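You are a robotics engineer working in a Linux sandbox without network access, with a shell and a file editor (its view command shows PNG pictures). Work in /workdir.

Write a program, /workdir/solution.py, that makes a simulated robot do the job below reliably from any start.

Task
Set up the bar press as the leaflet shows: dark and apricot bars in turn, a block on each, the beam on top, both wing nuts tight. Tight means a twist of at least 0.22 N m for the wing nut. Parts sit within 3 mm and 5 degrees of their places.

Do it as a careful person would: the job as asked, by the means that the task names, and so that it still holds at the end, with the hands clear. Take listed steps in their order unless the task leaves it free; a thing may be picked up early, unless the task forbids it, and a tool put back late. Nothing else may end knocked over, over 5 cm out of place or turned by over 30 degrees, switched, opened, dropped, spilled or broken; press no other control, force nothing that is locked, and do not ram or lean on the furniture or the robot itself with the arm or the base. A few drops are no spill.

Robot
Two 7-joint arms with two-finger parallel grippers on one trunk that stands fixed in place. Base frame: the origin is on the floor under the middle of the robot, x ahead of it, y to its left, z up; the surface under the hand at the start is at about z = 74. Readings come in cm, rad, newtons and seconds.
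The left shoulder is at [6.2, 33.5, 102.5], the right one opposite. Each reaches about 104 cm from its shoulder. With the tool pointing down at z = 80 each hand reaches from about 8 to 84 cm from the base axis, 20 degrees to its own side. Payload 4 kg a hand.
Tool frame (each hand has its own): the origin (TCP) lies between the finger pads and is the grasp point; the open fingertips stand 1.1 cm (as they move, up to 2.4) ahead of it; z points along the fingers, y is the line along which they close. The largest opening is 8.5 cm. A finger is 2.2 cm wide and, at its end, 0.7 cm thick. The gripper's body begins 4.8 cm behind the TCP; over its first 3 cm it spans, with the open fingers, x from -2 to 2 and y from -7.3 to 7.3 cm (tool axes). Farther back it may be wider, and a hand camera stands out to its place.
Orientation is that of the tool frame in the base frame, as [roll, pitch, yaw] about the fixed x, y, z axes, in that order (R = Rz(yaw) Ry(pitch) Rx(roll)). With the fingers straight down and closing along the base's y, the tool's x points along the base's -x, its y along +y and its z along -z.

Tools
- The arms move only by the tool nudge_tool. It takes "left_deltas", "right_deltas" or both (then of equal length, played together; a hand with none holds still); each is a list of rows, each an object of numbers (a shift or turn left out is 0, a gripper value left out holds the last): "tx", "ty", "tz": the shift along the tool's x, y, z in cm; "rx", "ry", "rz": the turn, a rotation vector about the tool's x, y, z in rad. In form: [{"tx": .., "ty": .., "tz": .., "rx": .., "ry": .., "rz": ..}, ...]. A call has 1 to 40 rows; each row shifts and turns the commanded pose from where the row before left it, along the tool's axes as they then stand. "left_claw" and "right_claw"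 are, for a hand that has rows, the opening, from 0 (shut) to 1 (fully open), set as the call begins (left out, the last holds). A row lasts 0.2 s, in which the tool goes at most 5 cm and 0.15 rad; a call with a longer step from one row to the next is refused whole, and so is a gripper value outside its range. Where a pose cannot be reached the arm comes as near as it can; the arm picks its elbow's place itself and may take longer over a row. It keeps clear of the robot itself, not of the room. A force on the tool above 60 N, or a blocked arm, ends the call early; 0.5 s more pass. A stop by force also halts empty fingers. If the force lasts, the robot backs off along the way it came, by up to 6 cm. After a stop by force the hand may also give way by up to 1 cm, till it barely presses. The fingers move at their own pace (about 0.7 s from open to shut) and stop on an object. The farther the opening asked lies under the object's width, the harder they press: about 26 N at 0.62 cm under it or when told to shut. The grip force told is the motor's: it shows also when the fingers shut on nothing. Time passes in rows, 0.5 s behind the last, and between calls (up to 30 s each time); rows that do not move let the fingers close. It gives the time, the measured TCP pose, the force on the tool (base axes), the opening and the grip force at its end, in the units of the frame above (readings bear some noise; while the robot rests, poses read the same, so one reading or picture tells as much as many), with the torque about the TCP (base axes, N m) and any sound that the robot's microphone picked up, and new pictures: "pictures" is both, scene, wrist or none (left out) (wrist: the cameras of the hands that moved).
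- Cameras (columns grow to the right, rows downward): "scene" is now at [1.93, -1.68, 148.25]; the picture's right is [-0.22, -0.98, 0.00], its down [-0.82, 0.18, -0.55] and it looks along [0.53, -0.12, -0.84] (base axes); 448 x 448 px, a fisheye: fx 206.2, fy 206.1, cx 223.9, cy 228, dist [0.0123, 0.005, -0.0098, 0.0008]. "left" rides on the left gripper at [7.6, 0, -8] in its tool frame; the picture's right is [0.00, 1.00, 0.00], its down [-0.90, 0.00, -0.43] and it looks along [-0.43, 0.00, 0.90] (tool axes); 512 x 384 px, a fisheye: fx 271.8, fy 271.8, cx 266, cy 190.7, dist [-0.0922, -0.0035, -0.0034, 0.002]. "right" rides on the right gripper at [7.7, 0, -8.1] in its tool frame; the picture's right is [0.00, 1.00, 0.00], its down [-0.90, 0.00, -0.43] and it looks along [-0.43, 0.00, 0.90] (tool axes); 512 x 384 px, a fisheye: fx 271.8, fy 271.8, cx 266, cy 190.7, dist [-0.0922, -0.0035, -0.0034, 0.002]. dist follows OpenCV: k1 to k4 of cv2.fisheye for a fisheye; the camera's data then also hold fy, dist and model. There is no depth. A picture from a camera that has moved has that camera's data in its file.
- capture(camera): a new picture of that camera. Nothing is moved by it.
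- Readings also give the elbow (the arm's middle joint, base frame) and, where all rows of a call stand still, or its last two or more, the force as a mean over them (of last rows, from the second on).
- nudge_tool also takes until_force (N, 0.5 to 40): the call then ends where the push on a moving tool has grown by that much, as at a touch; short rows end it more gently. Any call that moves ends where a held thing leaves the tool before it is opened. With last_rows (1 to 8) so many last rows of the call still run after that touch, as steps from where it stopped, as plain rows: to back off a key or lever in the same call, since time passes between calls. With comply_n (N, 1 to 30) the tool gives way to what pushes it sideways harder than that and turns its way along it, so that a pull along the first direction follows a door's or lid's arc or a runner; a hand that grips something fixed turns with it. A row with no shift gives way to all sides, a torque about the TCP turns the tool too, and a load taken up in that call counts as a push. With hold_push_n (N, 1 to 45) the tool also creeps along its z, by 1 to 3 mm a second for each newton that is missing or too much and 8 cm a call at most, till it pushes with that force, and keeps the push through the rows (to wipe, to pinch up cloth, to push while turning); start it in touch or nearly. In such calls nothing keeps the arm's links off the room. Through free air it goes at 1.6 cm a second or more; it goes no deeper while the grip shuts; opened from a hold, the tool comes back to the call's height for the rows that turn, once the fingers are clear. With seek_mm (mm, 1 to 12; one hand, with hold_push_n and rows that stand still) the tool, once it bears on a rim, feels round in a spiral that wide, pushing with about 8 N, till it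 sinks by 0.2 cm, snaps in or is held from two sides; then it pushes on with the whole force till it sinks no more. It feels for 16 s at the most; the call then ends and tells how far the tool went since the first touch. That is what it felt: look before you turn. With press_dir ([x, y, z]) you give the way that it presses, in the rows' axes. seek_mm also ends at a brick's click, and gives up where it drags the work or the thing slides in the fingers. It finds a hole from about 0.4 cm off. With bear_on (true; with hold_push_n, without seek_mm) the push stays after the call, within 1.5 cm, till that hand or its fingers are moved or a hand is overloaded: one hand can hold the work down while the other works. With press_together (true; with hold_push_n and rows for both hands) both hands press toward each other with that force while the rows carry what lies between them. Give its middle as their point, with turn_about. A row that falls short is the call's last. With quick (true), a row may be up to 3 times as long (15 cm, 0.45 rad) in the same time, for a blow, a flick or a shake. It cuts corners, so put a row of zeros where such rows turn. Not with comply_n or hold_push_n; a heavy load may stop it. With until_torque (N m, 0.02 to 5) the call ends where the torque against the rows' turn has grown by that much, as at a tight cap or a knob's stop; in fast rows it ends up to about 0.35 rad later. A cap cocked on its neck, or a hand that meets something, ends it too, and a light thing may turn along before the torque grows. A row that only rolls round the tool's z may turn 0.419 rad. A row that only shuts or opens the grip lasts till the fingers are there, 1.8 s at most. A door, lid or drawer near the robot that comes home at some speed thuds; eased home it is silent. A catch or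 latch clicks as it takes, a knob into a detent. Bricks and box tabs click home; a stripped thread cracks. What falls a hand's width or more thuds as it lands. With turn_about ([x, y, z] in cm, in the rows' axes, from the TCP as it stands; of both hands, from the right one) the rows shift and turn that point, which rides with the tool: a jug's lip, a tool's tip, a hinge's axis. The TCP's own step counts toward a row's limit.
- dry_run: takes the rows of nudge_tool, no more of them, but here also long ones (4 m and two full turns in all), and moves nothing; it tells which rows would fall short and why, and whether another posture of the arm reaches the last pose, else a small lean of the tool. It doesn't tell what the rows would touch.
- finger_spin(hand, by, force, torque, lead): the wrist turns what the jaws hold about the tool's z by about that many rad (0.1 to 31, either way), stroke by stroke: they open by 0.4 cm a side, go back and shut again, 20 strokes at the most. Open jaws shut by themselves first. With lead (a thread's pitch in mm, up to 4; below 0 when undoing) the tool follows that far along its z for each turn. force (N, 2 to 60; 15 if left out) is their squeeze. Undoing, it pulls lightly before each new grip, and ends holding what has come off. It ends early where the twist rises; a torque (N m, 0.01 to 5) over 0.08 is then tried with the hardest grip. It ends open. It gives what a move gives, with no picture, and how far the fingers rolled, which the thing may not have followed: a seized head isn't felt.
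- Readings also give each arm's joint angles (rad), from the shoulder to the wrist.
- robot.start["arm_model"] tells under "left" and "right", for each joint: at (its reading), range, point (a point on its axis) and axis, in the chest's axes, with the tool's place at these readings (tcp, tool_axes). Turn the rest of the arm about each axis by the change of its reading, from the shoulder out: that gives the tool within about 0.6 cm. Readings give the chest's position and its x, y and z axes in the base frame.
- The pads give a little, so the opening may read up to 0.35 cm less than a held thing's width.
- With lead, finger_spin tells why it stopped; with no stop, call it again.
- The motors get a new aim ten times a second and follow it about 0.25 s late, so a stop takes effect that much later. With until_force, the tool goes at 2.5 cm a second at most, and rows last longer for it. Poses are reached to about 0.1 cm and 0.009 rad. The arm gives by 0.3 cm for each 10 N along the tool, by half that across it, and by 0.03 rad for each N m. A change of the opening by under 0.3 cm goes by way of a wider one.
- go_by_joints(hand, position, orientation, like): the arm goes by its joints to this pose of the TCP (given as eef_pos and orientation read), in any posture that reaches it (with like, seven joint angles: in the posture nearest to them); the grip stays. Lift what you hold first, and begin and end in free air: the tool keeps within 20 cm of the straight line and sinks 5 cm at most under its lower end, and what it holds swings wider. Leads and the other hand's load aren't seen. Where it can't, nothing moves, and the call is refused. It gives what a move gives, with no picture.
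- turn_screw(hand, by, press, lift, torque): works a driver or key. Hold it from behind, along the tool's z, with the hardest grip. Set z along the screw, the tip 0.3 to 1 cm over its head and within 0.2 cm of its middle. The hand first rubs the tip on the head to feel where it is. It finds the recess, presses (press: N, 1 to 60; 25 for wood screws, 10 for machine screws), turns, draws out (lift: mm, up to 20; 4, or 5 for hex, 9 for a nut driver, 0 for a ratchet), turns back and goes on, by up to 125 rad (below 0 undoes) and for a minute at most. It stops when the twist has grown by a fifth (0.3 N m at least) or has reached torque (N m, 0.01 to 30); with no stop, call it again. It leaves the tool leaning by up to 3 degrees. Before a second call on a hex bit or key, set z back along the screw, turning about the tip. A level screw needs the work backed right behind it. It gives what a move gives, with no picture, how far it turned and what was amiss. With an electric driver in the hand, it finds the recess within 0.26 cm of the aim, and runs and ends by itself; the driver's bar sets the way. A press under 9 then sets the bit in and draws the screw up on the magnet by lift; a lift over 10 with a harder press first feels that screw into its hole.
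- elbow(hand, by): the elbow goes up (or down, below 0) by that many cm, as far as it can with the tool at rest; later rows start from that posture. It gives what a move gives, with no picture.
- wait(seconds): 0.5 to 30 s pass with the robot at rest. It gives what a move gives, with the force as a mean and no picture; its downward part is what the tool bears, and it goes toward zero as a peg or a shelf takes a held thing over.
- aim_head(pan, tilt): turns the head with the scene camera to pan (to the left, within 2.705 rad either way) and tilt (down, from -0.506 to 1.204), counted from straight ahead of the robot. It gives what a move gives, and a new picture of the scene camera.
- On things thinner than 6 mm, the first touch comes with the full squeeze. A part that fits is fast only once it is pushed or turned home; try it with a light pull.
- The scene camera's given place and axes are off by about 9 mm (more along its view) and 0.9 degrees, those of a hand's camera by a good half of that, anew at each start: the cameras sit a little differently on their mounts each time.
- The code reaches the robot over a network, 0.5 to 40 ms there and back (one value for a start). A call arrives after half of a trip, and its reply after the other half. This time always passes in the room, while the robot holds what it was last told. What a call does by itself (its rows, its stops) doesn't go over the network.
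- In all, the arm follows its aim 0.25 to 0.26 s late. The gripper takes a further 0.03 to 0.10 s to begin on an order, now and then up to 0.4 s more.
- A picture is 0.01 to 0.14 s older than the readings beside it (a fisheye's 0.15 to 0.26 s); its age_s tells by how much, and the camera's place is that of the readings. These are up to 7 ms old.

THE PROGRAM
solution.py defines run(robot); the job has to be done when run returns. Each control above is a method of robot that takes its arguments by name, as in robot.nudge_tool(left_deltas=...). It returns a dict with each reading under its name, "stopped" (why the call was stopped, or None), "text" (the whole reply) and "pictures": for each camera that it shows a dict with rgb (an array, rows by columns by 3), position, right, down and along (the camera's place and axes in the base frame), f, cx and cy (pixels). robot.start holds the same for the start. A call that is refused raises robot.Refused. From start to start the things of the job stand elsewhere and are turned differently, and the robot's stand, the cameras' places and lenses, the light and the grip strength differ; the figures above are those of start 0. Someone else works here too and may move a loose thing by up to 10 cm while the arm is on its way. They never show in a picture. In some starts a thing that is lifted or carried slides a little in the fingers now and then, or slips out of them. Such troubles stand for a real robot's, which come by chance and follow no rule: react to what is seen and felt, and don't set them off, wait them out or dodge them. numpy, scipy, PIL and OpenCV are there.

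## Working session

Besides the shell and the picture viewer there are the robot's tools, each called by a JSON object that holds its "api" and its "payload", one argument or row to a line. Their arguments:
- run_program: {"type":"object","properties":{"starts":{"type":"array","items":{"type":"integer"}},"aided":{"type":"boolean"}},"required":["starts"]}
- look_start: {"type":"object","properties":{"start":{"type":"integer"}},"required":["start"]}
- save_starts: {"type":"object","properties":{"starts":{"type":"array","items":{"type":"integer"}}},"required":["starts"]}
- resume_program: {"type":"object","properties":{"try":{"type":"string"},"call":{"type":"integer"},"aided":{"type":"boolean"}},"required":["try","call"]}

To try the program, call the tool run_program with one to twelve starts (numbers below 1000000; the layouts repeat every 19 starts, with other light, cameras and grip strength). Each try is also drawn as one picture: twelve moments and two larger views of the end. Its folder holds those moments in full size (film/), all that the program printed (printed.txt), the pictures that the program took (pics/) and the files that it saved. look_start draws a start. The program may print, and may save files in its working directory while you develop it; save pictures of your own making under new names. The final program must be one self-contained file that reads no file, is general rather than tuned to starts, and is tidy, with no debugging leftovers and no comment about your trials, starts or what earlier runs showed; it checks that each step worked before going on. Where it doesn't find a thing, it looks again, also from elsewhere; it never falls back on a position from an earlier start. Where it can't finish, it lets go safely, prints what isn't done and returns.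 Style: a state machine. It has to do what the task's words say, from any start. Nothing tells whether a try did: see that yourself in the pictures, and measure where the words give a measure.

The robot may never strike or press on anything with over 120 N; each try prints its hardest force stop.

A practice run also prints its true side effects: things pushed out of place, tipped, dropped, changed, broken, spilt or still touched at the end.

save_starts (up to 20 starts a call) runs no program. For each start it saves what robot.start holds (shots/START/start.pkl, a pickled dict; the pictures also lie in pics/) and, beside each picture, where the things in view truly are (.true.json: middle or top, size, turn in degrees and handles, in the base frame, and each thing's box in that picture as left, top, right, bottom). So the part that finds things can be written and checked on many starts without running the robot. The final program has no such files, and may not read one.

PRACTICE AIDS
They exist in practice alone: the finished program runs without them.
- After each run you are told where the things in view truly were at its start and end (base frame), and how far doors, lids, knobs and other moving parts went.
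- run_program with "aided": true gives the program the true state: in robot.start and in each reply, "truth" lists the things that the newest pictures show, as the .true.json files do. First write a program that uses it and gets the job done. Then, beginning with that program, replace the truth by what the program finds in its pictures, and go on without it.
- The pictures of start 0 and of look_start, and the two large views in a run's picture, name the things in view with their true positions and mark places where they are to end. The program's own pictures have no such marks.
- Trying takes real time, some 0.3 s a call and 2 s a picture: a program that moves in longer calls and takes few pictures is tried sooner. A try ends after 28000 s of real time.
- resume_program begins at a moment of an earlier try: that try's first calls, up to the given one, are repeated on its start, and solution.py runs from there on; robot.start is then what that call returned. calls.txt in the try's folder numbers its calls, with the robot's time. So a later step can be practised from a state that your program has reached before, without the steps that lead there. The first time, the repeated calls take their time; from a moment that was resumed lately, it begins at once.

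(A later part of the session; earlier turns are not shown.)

View /workdir/v/a.png

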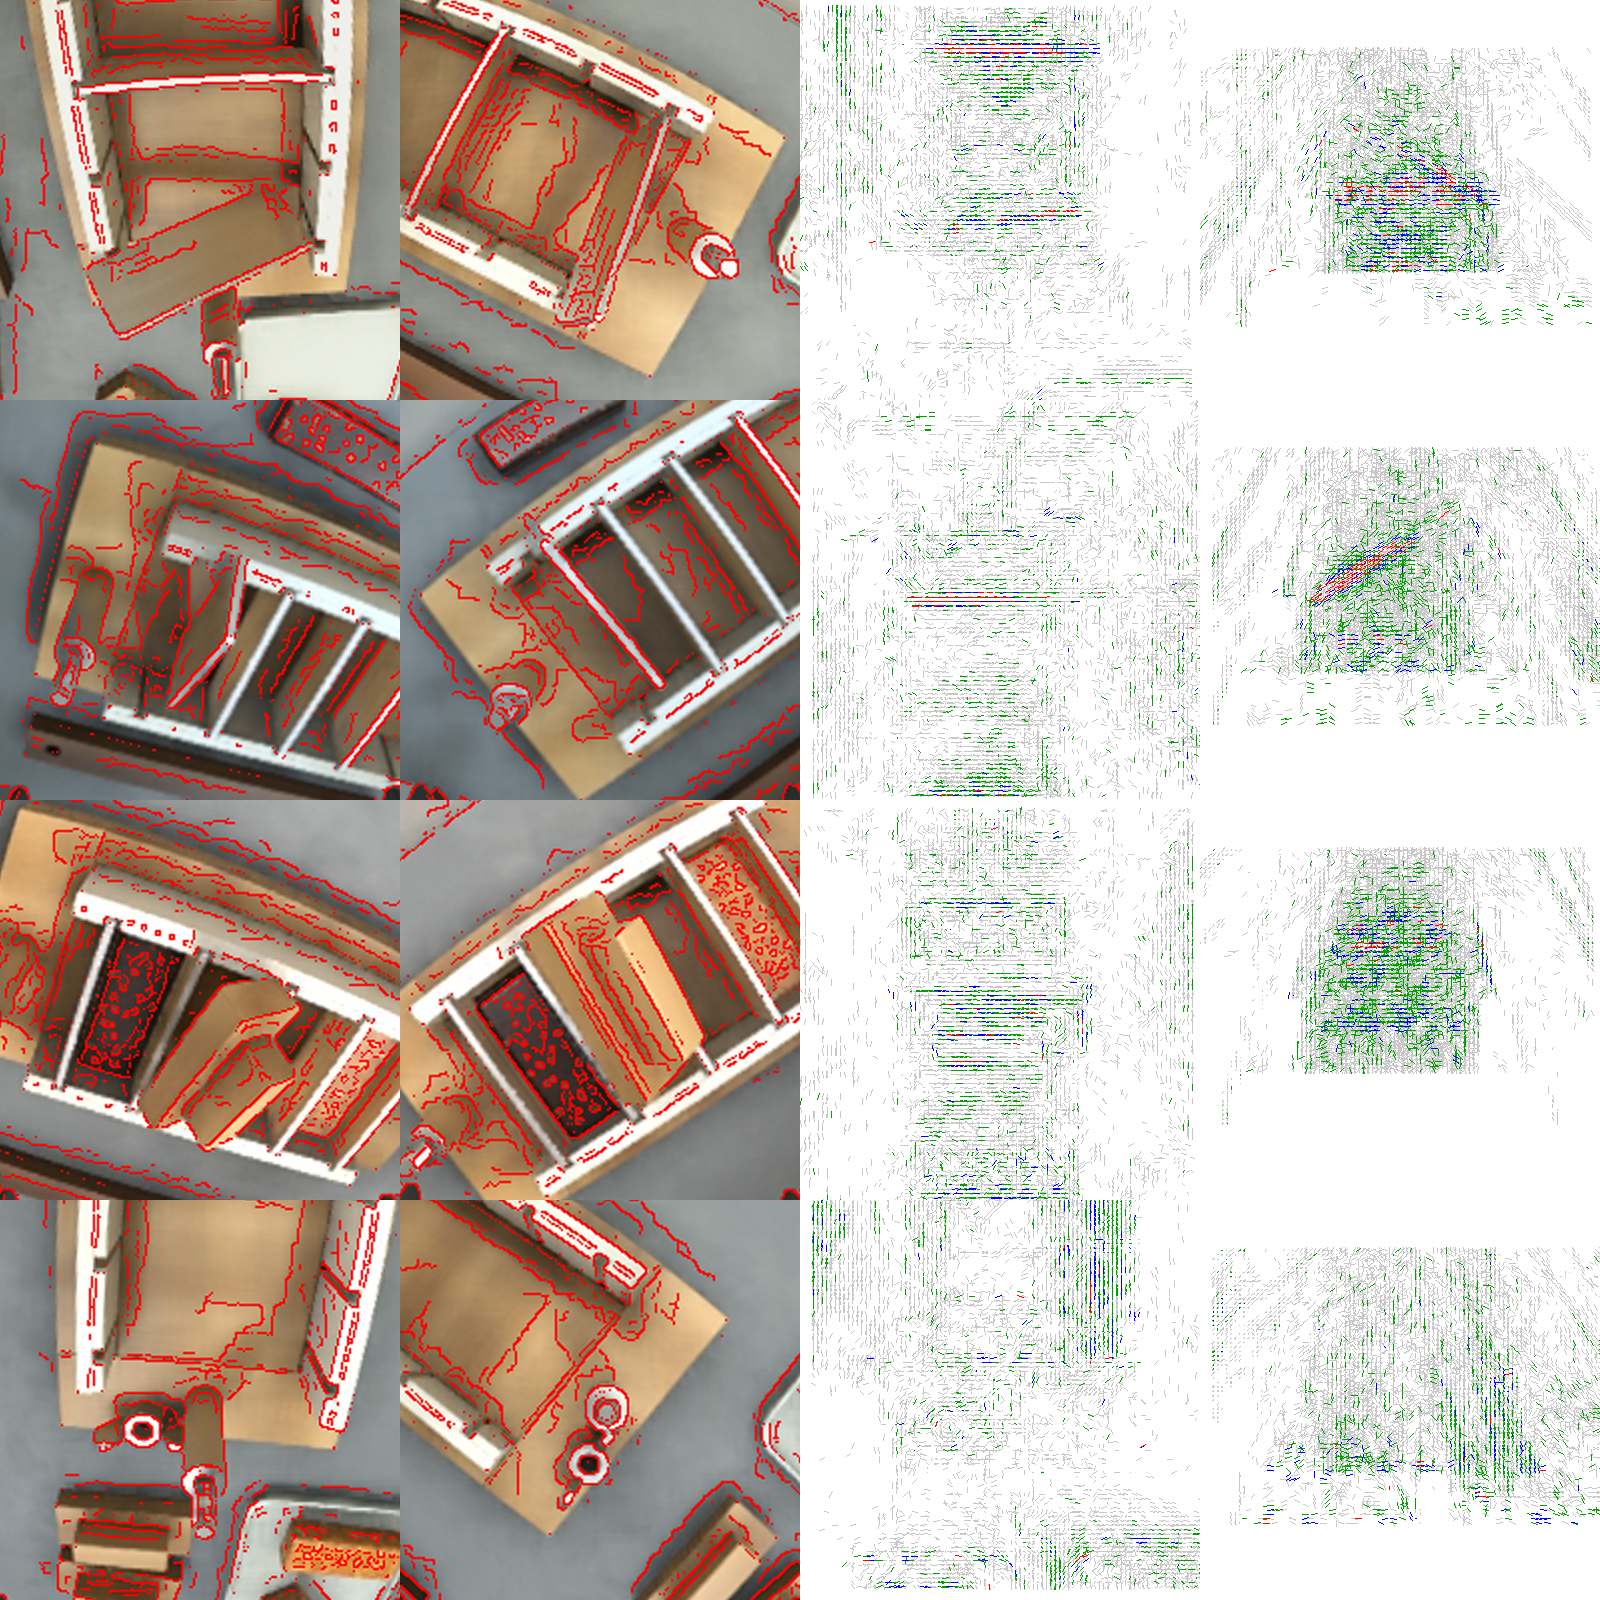

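```bash
cd /workdir; ls; wc -l src/*.py; cat build.sh; cat src/a_geometry.py
```

```text
build.sh
dev.py
devrun.py
ex1.py
ex2.py
ex3.py
ex4.py
ex5.py
ex6.py
ex7.py
ex8.py
ex9.py
lib0.py
m1.py
m2.py
m3.py
m4.py
m5.py
m6.py
meas.py
pics
resume.txt
runs
shots
solution.py
src
start0
t1.py
t10.py
t2.py
t3.py
t4.py
t5.py
t6.py
t7.py
t8.py
t9.py
tools.py
upto.txt
v
  269 src/a_geometry.py
  154 src/b_view.py
   89 src/c_fit.py
  207 src/d_arms.py
  137 src/e_find.py
  105 src/e_locate.py
  122 src/f_grips.py
  152 src/g_cell.py
  491 src/h_job.py
 1726 total
#!/bin/bash
# usage: build.sh [extra files]  -> solution.py
cd /workdir
python - "$@" <<'P'
import sys,glob
parts=[open(f).read().strip('\n') for f in sorted(glob.glob('src/*.py'))+sys.argv[1:]]
open('solution.py','w').write('\n\n\n'.join(parts)+'\n')
P
python -c "import ast;ast.parse(open('solution.py').read())" && wc -l solution.py
"""Set up the bar press: side walls, cross plates, bars, blocks, beam and wing nuts.

Lengths are in cm, angles in rad, forces in N. A pose is a 4 x 4 matrix in the robot's base frame.
"""
import functools
import itertools
from dataclasses import dataclass, replace

import cv2
import numpy as np
from scipy import ndimage
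from scipy.spatial import cKDTree
from scipy.spatial.transform import Rotation

HANDS = ("left", "right")
SIDES = {"left": 1, "right": -1}
FULL_OPENING = 8.5
TABLE_Z = 74.0
MAT_Z = 75.4
WORK_AREA = ((15.0, 92.0), (-70.0, 62.0))

# The press, measured from the middle of the base's top face; x runs along the grooves.
BASE_HEIGHT = 2.35
GROOVE_Y = 4.5
GROOVE_DEPTH = 0.95
SLOT_PITCH = 3.55
MOULD_TOP = 3.45
STUD_X = 10.8
SHOULDER_TOP = 5.6
STUD_TOP = 8.2


# ---------------------------------------------------------------- poses

def shift(x=0.0, y=0.0, z=0.0):
    pose = np.eye(4)
    pose[:3, 3] = x, y, z
    return pose


def turn(x=0.0, y=0.0, z=0.0):
    """The turn given by a rotation vector."""
    pose = np.eye(4)
    pose[:3, :3] = cv2.Rodrigues(np.array([x, y, z], float))[0]
    return pose


def small_step(vector):
    return shift(*vector[:3]) @ turn(*vector[3:])


def inverse(pose):
    result = np.eye(4)
    result[:3, :3] = pose[:3, :3].T
    result[:3, 3] = -pose[:3, 3] @ pose[:3, :3]
    return result


def apply(pose, points):
    return np.asarray(points, float) @ pose[:3, :3].T + pose[:3, 3]


def rotation_vector(pose):
    return Rotation.from_matrix(pose[:3, :3]).as_rotvec()


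def gap(a, b):
    """Distance and angle between two poses."""
    step = inverse(a) @ b
    return np.linalg.norm(step[:3, 3]), np.linalg.norm(rotation_vector(step))


def heading(pose):
    return np.arctan2(pose[1, 0], pose[0, 0])


def unit(vectors):
    return vectors / (np.linalg.norm(vectors, axis=-1, keepdims=True) + 1e-12)


def wrap(angle):
    return (angle + np.pi) % (2 * np.pi) - np.pi


HALF_TURN = turn(z=np.pi)
FINGERS_DOWN = turn(y=np.pi)


# ---------------------------------------------------------------- shapes

def box(x, y, z):
    """A box from three (low, high) spans; a single number is a half width about zero."""
    return np.array([(-s, s) if np.isscalar(s) else sorted(s) for s in (x, y, z)], float).T


def ray_hits(boxes, origin, rays, reach=np.inf):
    """Which rays from the origin meet one of the boxes within `reach` ray lengths."""
    scale = 1 / np.where(np.abs(rays) < 1e-9, 1e-9, rays)
    hit = np.zeros(rays.shape[:-1], bool)
    for low, high in boxes:
        a, b = (low - origin) * scale, (high - origin) * scale
        enter, leave = np.minimum(a, b).max(-1), np.maximum(a, b).min(-1)
        hit |= (enter < leave) & (leave > 0) & (enter < reach)
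    return hit


def box_distance(boxes, points):
    """Distance of each point from the nearest box, below zero inside one."""
    out = np.maximum(boxes[:, None, 0] - points, points - boxes[:, None, 1])
    return (np.linalg.norm(np.maximum(out, 0), axis=-1) + np.minimum(out.max(-1), 0)).min(0)


def wireframe(boxes, spacing):
    """Points along the edges of the boxes."""
    points = []
    for low, high in boxes:
        for k in range(3):
            ticks = [np.linspace(low[i], high[i], 2 + (i == k) * int((high[i] - low[i]) / spacing)) for i in range(3)]
            points.append(np.stack(np.meshgrid(*ticks), -1).reshape(-1, 3))
    return np.concatenate(points)


class Shape:
    """A rigid thing made of boxes, with sample points along its outer edges.

    `lines` are lists of points, joined by further edges. `bulk` are boxes that hide things
    and are in the way, but have no edges of their own. `rounding` is the radius of the edges.
    """

    def __init__(self, boxes, lines=(), bulk=(), rounding=0.0, spacing=0.4):
        self.rounding = rounding
        self.boxes = np.array(list(boxes) + list(bulk))
        self.low, self.high = self.boxes[:, 0].min(0), self.boxes[:, 1].max(0)
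        self.middle = (self.low + self.high) / 2
        self.corners, self.wire = np.unique(wireframe(self.boxes, 1e3), axis=0), wireframe(self.boxes, spacing)
        samples = [s for b in boxes for s in self._box_edges(b, spacing)]
        for a, b in (pair for line in lines for pair in zip(np.array(line), np.array(line)[1:])):
            count = max(1, round(np.linalg.norm(b - a) / spacing))
            samples += [(a + (b - a) * (k + 0.5) / count, unit(b - a), np.zeros((2, 3))) for k in range(count)]
        self.points, self.tangents, self.faces = (np.array([each[k] for each in samples], float) for k in range(3))

    def _box_edges(self, bounds, spacing):
        """Yields point, tangent and the two vectors that lead across the faces beside the edge."""
        size, axes = bounds[1] - bounds[0], np.eye(3)
        for k, (i, j) in enumerate([(1, 2), (0, 2), (0, 1)]):
            count = max(2, int(size[k] / spacing))
            margin = min(0.15 + self.rounding, 0.35 * size[k])
            for side_i, side_j in itertools.product((0, 1), repeat=2):
                out_i, out_j = axes[i] * (2 * side_i - 1), axes[j] * (2 * side_j - 1)
                corner = axes[i] * bounds[side_i, i] + axes[j] * bounds[side_j, j]
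                for along in np.linspace(bounds[0, k] + margin, bounds[1, k] - margin, count):
                    point = corner + axes[k] * along
                    beside = point + 0.02 * np.array([out_i - out_j, out_j - out_i, out_i + out_j])
                    if box_distance(self.boxes, beside).min() > 0:
                        yield point, axes[k], np.array([-out_i * size[i], -out_j * size[j]])


def circle(x, z, radius):
    return [(x + radius * np.cos(a), radius * np.sin(a), z) for a in np.linspace(0, 2 * np.pi, 25)]


def base_shape():
    top, sides = (-GROOVE_DEPTH, 0), (-1, 1)
    boxes = [box(12.8, 6.6, (-BASE_HEIGHT, -GROOVE_DEPTH)), box(8.86, GROOVE_Y - 0.56, top)]
    boxes += [box(8.86, (s * (GROOVE_Y + 0.56), s * 6.6), top) for s in sides]
    boxes += [box((s * 8.86, s * 12.8), 6.6, top) for s in sides]
    posts = [box((s * STUD_X - r, s * STUD_X + r), r, (0, height))
             for s in sides for r, height in ((0.8, SHOULDER_TOP), (0.4, STUD_TOP))]
    return Shape(boxes, bulk=posts, spacing=0.6)


def wall_shape():
    """The slots are on the side of -y."""
    cuts = [-8.8] + [k * SLOT_PITCH + s * 0.205 for k in range(-2, 3) for s in (-1, 1)] + [8.8]
    ribs = [box(span, (-0.5, -0.08), (0, 4.4)) for span in zip(cuts[::2], cuts[1::2])]
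    return Shape([box(8.8, (-0.08, 0.5), (0, 4.4))] + ribs)


def nut_shape():
    """The wings stand out along x."""
    wing = [(0.95, 0.15), (2.0, 1.05), (2.12, 1.85), (1.85, 2.25), (1.4, 2.3), (1.05, 1.9), (0.85, 1.1)]
    lines = [[(s * x, y, z) for x, z in wing] for s in (-1, 1) for y in (-0.18, 0.18)]
    lines += [circle(0, z, radius) for z in (0, 1.05) for radius in (0.44, 0.86)]
    bulk = [box(x, y, (0, 1.05)) for x, y in ((0.82, 0.3), (0.62, 0.62), (0.3, 0.82))]
    bulk += [box((s * 1.1, s * 2.0), 0.18, (1.05, 2.15)) for s in (-1, 1)]
    return Shape([], lines, bulk, spacing=0.15)


BASE = base_shape()
NUT = nut_shape()
RACK = Shape([box(6.5, 2.2, (-4.4, -2.05))], spacing=20)
WALL = wall_shape()
PLATE = Shape([box(4.35, 0.15, (0, 3.6))], spacing=0.25)
BAR = Shape([box(3.8, 1.5, (0, 2.0))], rounding=0.45, spacing=0.25)
BLOCK = Shape([box(3.9, 1.55, (0, 1.6)), box(2.55, 0.8, (1.6, 3.6))], spacing=0.25)
BEAM = Shape([box(12.6, 1.4, (0, 1.6))], [circle(s * STUD_X, 1.6, 0.46) for s in (-1, 1)])
LEAFLET = Shape([box(21, (0, 0.1), (0, 29.7))], bulk=[box(20.9, (0.1, 8), (0, 29.6))], spacing=1.5)
MAT = Shape([box(42, 18, (-1.4, 0))], spacing=1.5)
TRAY = Shape([box(12, 5.75, (0, 0.4))] + [box(12, (s * 5.35, s * 5.75), (0.4, 1.2)) for s in (-1, 1)]
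             + [box((s * 11.6, s * 12), 5.35, (0.4, 1.2)) for s in (-1, 1)], spacing=0.8)


def fingertip_reach(opening):
    """How far the fingertips stand ahead of the TCP: they swing on links."""
    return np.sqrt(5.67 ** 2 - (opening / 2 - 0.55) ** 2) - 3.2


def finger_boxes(opening, closing_to=None):
    """The fingers at this opening, with their tips as far ahead as they will be once they close."""
    tip, inner = fingertip_reach(closing_to or opening), opening / 2
    steps = [(1.1, 0.75, 0, 1.8), (1.1, 1.3, 1.8, 3.8), (1.9, 1.5, 3.8, 7.0), (1.4, 3.1, 4.2, 5.6),
             (1.4, 3.1 + 0.3 * (4.25 - inner), 5.6, 7.0)]
    return np.array([box(width, (s * inner, s * (inner + thick)), (tip - far, tip - near))
                     for width, thick, near, far in steps for s in (-1, 1)])


def palm_boxes(opening):
    return np.array([box(2.0, 6.4 + 0.9 * opening / FULL_OPENING, (-10, -4.8)), box(4.0, 4.4, (-16, -7.8))])


WRIST_BOXES = np.array([box((3.6, 10.7), 2.9, (-13.4, -6.1)), box(5.2, 5.2, (-36, -13.6))])


@dataclass(eq=False)
class Thing:
    name: str
    shape: Shape
    pose: np.ndarray

    @property
    def middle(self):
        return apply(self.pose, self.shape.middle)

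    def distance(self, points, plumb=False):
        """How far each point is from the thing; with `plumb`, at the height of the thing's middle."""
        if plumb:
            points = points * (1, 1, 0) + (0, 0, self.middle[2])
        return box_distance(self.shape.boxes, apply(inverse(self.pose), points))



SHOULDER_BAR = Thing("shoulder bar", Shape([], bulk=[box((-3, 14), 42, (84, 89.7))], spacing=2), np.eye(4))
TABLE = Thing("table", Shape([], bulk=[box((19, 120), 90, (70, TABLE_Z))], spacing=50), np.eye(4))


def clearance(shape, pose, things):
    """How near a shape at that pose comes to any of the things, up to 3 cm; below zero if it cuts into one."""
    wire, nearest = apply(pose, shape.wire), 3.0
    low, high = wire.min(0) - nearest, wire.max(0) + nearest
    for thing in things:
        corners = apply(thing.pose, thing.shape.corners)
        if (corners.min(0) < high).all() and (corners.max(0) > low).all():
            close = wire[((wire > corners.min(0) - nearest) & (wire < corners.max(0) + nearest)).all(1)]
            nearest = thing.distance(close).min(initial=nearest)
            if nearest < 0:
                break
            edges = apply(inverse(pose) @ thing.pose, thing.shape.wire)
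            edges = edges[((edges > shape.low - nearest) & (edges < shape.high + nearest)).all(1)]
            nearest = box_distance(shape.boxes, edges).min(initial=nearest)
    return nearest


@functools.cache
def hand_shape(opening=FULL_OPENING, closing_to=None):
    return Shape([], bulk=[*finger_boxes(opening, closing_to), *palm_boxes(opening), *WRIST_BOXES], spacing=0.5)


def lowest(shape, pose):
    return (shape.corners @ pose[2, :3]).min() + pose[2, 3]
```

```bash
cd /workdir; cat src/b_view.py src/c_fit.py
```

```text
# ---------------------------------------------------------------- pictures

def camera_pose(picture):
    pose = shift(*picture["position"])
    pose[:3, :3] = Rotation.from_matrix(np.array([picture["right"], picture["down"], picture["along"]]).T).as_matrix()
    return pose


class View:
    """A picture from a hand camera. `mounts` holds, by hand, the camera's pose in the tool frame."""

    def __init__(self, picture, hand, tool, opening, mounts):
        self.hand, self.tool, self.opening, self.mounts = hand, tool, opening, mounts
        self.rgb = np.asarray(picture["rgb"]).astype(np.float32)
        self.focal = np.array([picture["f"], picture.get("fy", picture["f"])])
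        self.centre = np.array([picture["cx"], picture["cy"]])
        self.lens = np.r_[np.array(picture["dist"])[::-1], 1.0]
        self.gripper = np.concatenate([finger_boxes(opening), palm_boxes(FULL_OPENING)]) + [[-0.15], [0.15]]
        self.tones, self.likenesses = None, {}

    @property
    def camera(self):
        return self.tool @ self.mounts[self.hand]

    def pixels(self, local):
        """Fisheye projection of points in the camera's own frame."""
        radius = np.hypot(local[..., 0], local[..., 1]) + 1e-12
        angle = np.arctan2(radius, local[..., 2])
        bent = angle * np.polyval(self.lens, np.minimum(angle, 1.5) ** 2)
        return self.centre + self.focal * local[..., :2] * (bent / radius)[..., None]

    def project(self, points):
        return self.pixels(apply(inverse(self.camera), points))

    def sees(self, points, things=()):
        """Which points are in the picture, hidden neither by the gripper nor by one of the things."""
        eye = self.camera[:3, 3]
        pixels = self.project(points)
        seen = ((pixels > 5) & (pixels < np.array(self.rgb.shape[1::-1]) - 6)).all(-1)
        seen &= np.linalg.norm(pixels - self.centre, axis=-1) < 0.9 * self.focal[0]
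        rays = points - eye
        reach = 1 - 0.1 / np.linalg.norm(rays, axis=-1)
        for pose, boxes in [(self.tool, self.gripper)] + [(t.pose, t.shape.boxes) for t in things]:
            seen &= ~ray_hits(boxes, apply(inverse(pose), eye), rays @ pose[:3, :3], reach)
        return seen

    def likeness(self, colour):
        """How well each pixel agrees with a colour, from 0 to 1."""
        if self.tones is None:
            logs = np.log(self.rgb + 6)
            ground = level_grid(around(self.camera[:3, 3], 30), 1.0, MAT_Z)
            ground = ground[self.sees(ground) & (ground[..., 0] > WORK_AREA[0][0] + 10)]
            grey = sample(logs, self.project(ground)[None])[0]
            red, green, blue = np.moveaxis(logs - np.median(grey, axis=0), -1, 0)
            self.tones = dict(light=green, warm=red - blue, ruddy=red - 2 * green + blue)
        if colour not in self.likenesses:
            self.likenesses[colour] = colour(**self.tones).astype(np.float32)
        return self.likenesses[colour]


def level_grid(area, cell, z):
    """The middles of the cells of a level grid over ((x from, to), (y from, to)), in rows of x."""
    ticks = [np.arange(low + cell / 2, high, cell) for low, high in area]
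    return np.stack(np.meshgrid(*ticks, [z], indexing="ij"), -1)[:, :, 0]


def around(point, radius):
    return np.round(point[:2])[:, None] + (-radius, radius)


def sample(image, pixels):
    pixels = pixels.astype(np.float32)
    return cv2.remap(image, pixels[..., 0], pixels[..., 1], cv2.INTER_LINEAR, borderMode=cv2.BORDER_REPLICATE)



def ramp(values, low, high):
    return ((values - low) / (high - low)).clip(0, 1)


def golden(light, warm, ruddy):
    """Pale wood, and apricot too."""
    return ramp(warm + 0.3 * np.minimum(light, 0) - ruddy, 0.1, 0.45)


def apricot(light, warm, ruddy):
    return ramp(warm + 0.5 * light - ruddy, 0.5, 0.9)


def brown(light, warm, ruddy):
    return ramp(warm + 2 * ruddy - 0.3 * light, 0.1, 0.55) * ramp(ruddy - 0.1 * warm, -0.03, 0.04) * ramp(light, -2, -1.5)


def dark(light, warm, ruddy):
    return np.maximum(brown(light, warm, ruddy), ramp(-light, 0.35, 0.9))


def white(light, warm, ruddy):
    return ramp(light - np.maximum(warm - 0.1, 0), 0.0, 0.55)


def printed(light, warm, ruddy):
    return np.maximum(ramp(light, 0.1, 0.35), golden(light, warm, ruddy))


def bluish(light, warm, ruddy):
    return ramp(-warm, -0.12, 0.18)


def busy(light, warm, ruddy):
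    """Small glints and shades, as on a shiny nut."""
    return np.sqrt(np.maximum(cv2.cornerMinEigenVal(np.float32(light.clip(-1.2, 1)), 9, 3), 0))


def steel(light, warm, ruddy):
    return ramp(light - np.maximum(warm - 0.1, 0), -0.5, 0.8) - brown(light, warm, ruddy)


class Plan:
    """The views laid over one another on a level plane; what lies at that level shows sharply."""

    CELL = 0.25

    def __init__(self, views, area, z, things=()):
        self.points = level_grid(area, self.CELL, z)
        coarse = level_grid(area, 1.0, z)
        self.layers = []
        for view in views:
            rays = view.camera[:3, 3] - coarse
            weight = cv2.erode(view.sees(coarse, things) * rays[..., 2] ** 4 / (rays ** 2).sum(-1) ** 3, None)
            if weight.any():
                self.layers.append([view] + [cv2.resize(a.astype(np.float32), self.points.shape[1::-1])
                                             for a in (view.project(coarse), weight)])
        self.weight = sum((weight for _, _, weight in self.layers), np.full(self.points.shape[:2], 1e-9))

    def paint(self, colour):
        return sum(sample(view.likeness(colour), pixels) * weight for view, pixels, weight in self.layers) / self.weight

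    def respond(self, picture, stencil, yaws):
        """The best answer of the picture to a stencil at each place, and the yaw that gives it.

        A stencil is a list of (weight, boxes): it adds up the weighted means over those areas.
        """
        radius = np.ceil(max(np.linalg.norm(np.array(boxes), axis=-1).max() for _, boxes in stencil))
        cells = level_grid(around(np.zeros(2), radius + self.CELL / 2), self.CELL, 0)
        best, best_yaw = np.full(picture.shape, -np.inf), np.zeros(picture.shape)
        for yaw in yaws:
            turned = apply(turn(z=-yaw), cells.reshape(-1, 3))
            covers = [(weight, ramp(-box_distance(np.array(boxes), turned), -0.12, 0.12)) for weight, boxes in stencil]
            kernel = sum(weight * cover / cover.sum() for weight, cover in covers).reshape(cells.shape[:2])
            answer = cv2.filter2D(picture.astype(np.float32), -1, kernel.astype(np.float32))
            best_yaw[answer > best] = yaw
            best = np.maximum(best, answer)
        return best * cv2.erode(np.float32(self.weight > 1e-6), np.ones((13, 13))), best_yaw
# ---------------------------------------------------------------- fitting shapes to pictures

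ALL_FREE = np.array([1, 1, 1, 0.2, 0.2, 0.2])
PROPPED = ALL_FREE.copy()
FIXED_HEIGHT = np.array([1, 1, 0, 0, 0, 0.2])
MOUNT_SPREAD = np.array([0.6, 0.6, 0.6, 0.015, 0.015, 0.015])


def visible_edges(view, thing, others, outline_only):
    """The edge samples of a thing that the view shows well, with the way outward across each."""
    shape = thing.shape
    eye = apply(inverse(thing.pose), view.camera[:3, 3])
    rays = shape.points - eye
    across = unit(np.cross(rays, shape.tangents))
    widths = np.einsum("nfk,nk->nf", shape.faces, across)
    across *= np.where(widths.sum(1) > 0, -1, 1)[:, None]
    outline = widths.prod(1) >= 0
    inward = unit(shape.faces).sum(1)
    points = shape.points + shape.rounding * (inward + np.where(outline[:, None], across, -unit(inward)))
    if outline_only:
        keep = outline & ~ray_hits(shape.boxes, eye, rays + 0.2 * across)
    else:
        facing = np.einsum("nfk,nk->nf", shape.faces[:, ::-1], rays) > 0
        pixels_wide = np.abs(widths) * view.focal[0] / np.linalg.norm(rays, axis=1)[:, None]
        keep = ~(facing & (pixels_wide > 0.6) & (pixels_wide < 2.0)).any(1)
    keep &= view.sees(apply(thing.pose, shape.points), [thing, *others])
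    return points[keep], across[keep]


def find_edges(view, thing, reach, others=(), colour=None):
    """Looks across each visible edge, `reach` pixels to both sides, for the step in the picture.

    With `colour`, only the outline is sought, where that colour ends.
    Gives the edge points, the pixels found, the directions searched, and which were found.
    """
    points, across = visible_edges(view, thing, others, colour is not None)
    if not len(points):
        return points, np.zeros((0, 2)), np.zeros((0, 2)), np.zeros(0, bool)
    pixels = view.project(apply(thing.pose, points))
    normals = unit(view.project(apply(thing.pose, points + 0.01 * across)) - pixels)
    offsets = np.arange(-reach - 1, reach + 1.01, 0.5)
    line = pixels[:, None] + offsets[:, None] * normals[:, None]
    sideways = normals[:, None, ::-1] * (1, -1)
    image = view.rgb if colour is None else view.likeness(colour)
    profile = sum(sample(image, line + k * sideways) for k in range(-2, 3)) / 5
    slope = profile[:, :-2] - profile[:, 2:]
    slope = np.linalg.norm(slope, axis=2) / 8 if colour is None else slope / 0.1
    inner = slope[:, 1:-1]
    peaks = inner * ((inner >= slope[:, :-2]) & (inner > slope[:, 2:]) & (inner > 1))
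    best = (peaks * np.exp(-(offsets[2:-2] / reach) ** 2)).argmax(1)
    before, at, after = (slope[np.arange(len(best)), best + k] for k in range(3))
    offset = offsets[best + 2] + (0.25 * (before - after) / np.minimum(before - 2 * at + after, -1e-6)).clip(-0.5, 0.5)
    return points, pixels + offset[:, None] * normals, normals, peaks.max(1) > 0


def fit(thing, views, reaches, spread=ALL_FREE, others=(), colour=None, calibrate=(), axes=None):
    """Moves the thing's pose until its edges lie on those in the views.

    `spread` tells how far each of the six freedoms may be off, in the thing's own axes. The cameras of the
    hands in `calibrate` are corrected along with it. Gives the share of the edges that then match.
    """
    origin = shift(*thing.middle) @ turn(z=heading(thing.pose)) if axes is None else axes
    within = inverse(origin) @ thing.pose
    spread = np.concatenate([spread] + [MOUNT_SPREAD] * len(calibrate))
    mounts = views[0].mounts
    first_mounts = dict(mounts)

    def errors(values, clues):
        steps = (values * spread).reshape(-1, 6)
        thing.pose = origin @ small_step(steps[0]) @ within
        for hand, step in zip(calibrate, steps[1:]):
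            mounts[hand] = first_mounts[hand] @ small_step(step)
        return np.concatenate([((view.project(apply(thing.pose, points[found])) - pixels[found]) * normals[found]).sum(1)
                               for view, (points, pixels, normals, found) in zip(views, clues)])

    values, free = np.zeros(len(spread)), np.flatnonzero(spread)
    for reach in reaches:
        clues = [find_edges(view, thing, reach, others, colour) for view in views]
        error = errors(values, clues)
        jacobian = np.array([errors(values + 1e-3 * np.eye(len(values))[k], clues) - error for k in free]).T / 1e-3
        step = np.zeros(len(free))
        for scale in (reach / 2, reach / 4, reach / 4, reach / 5):
            weighted = jacobian.T / (1 + ((error + jacobian @ step) / scale) ** 2)
            step = -np.linalg.solve(weighted @ jacobian + np.eye(len(free)), weighted @ error + values[free])
        values[free] += step
        error = errors(values, clues)
    return (np.abs(error) < 0.8).sum() / max(20, sum(len(clue[0]) for clue in clues))
```

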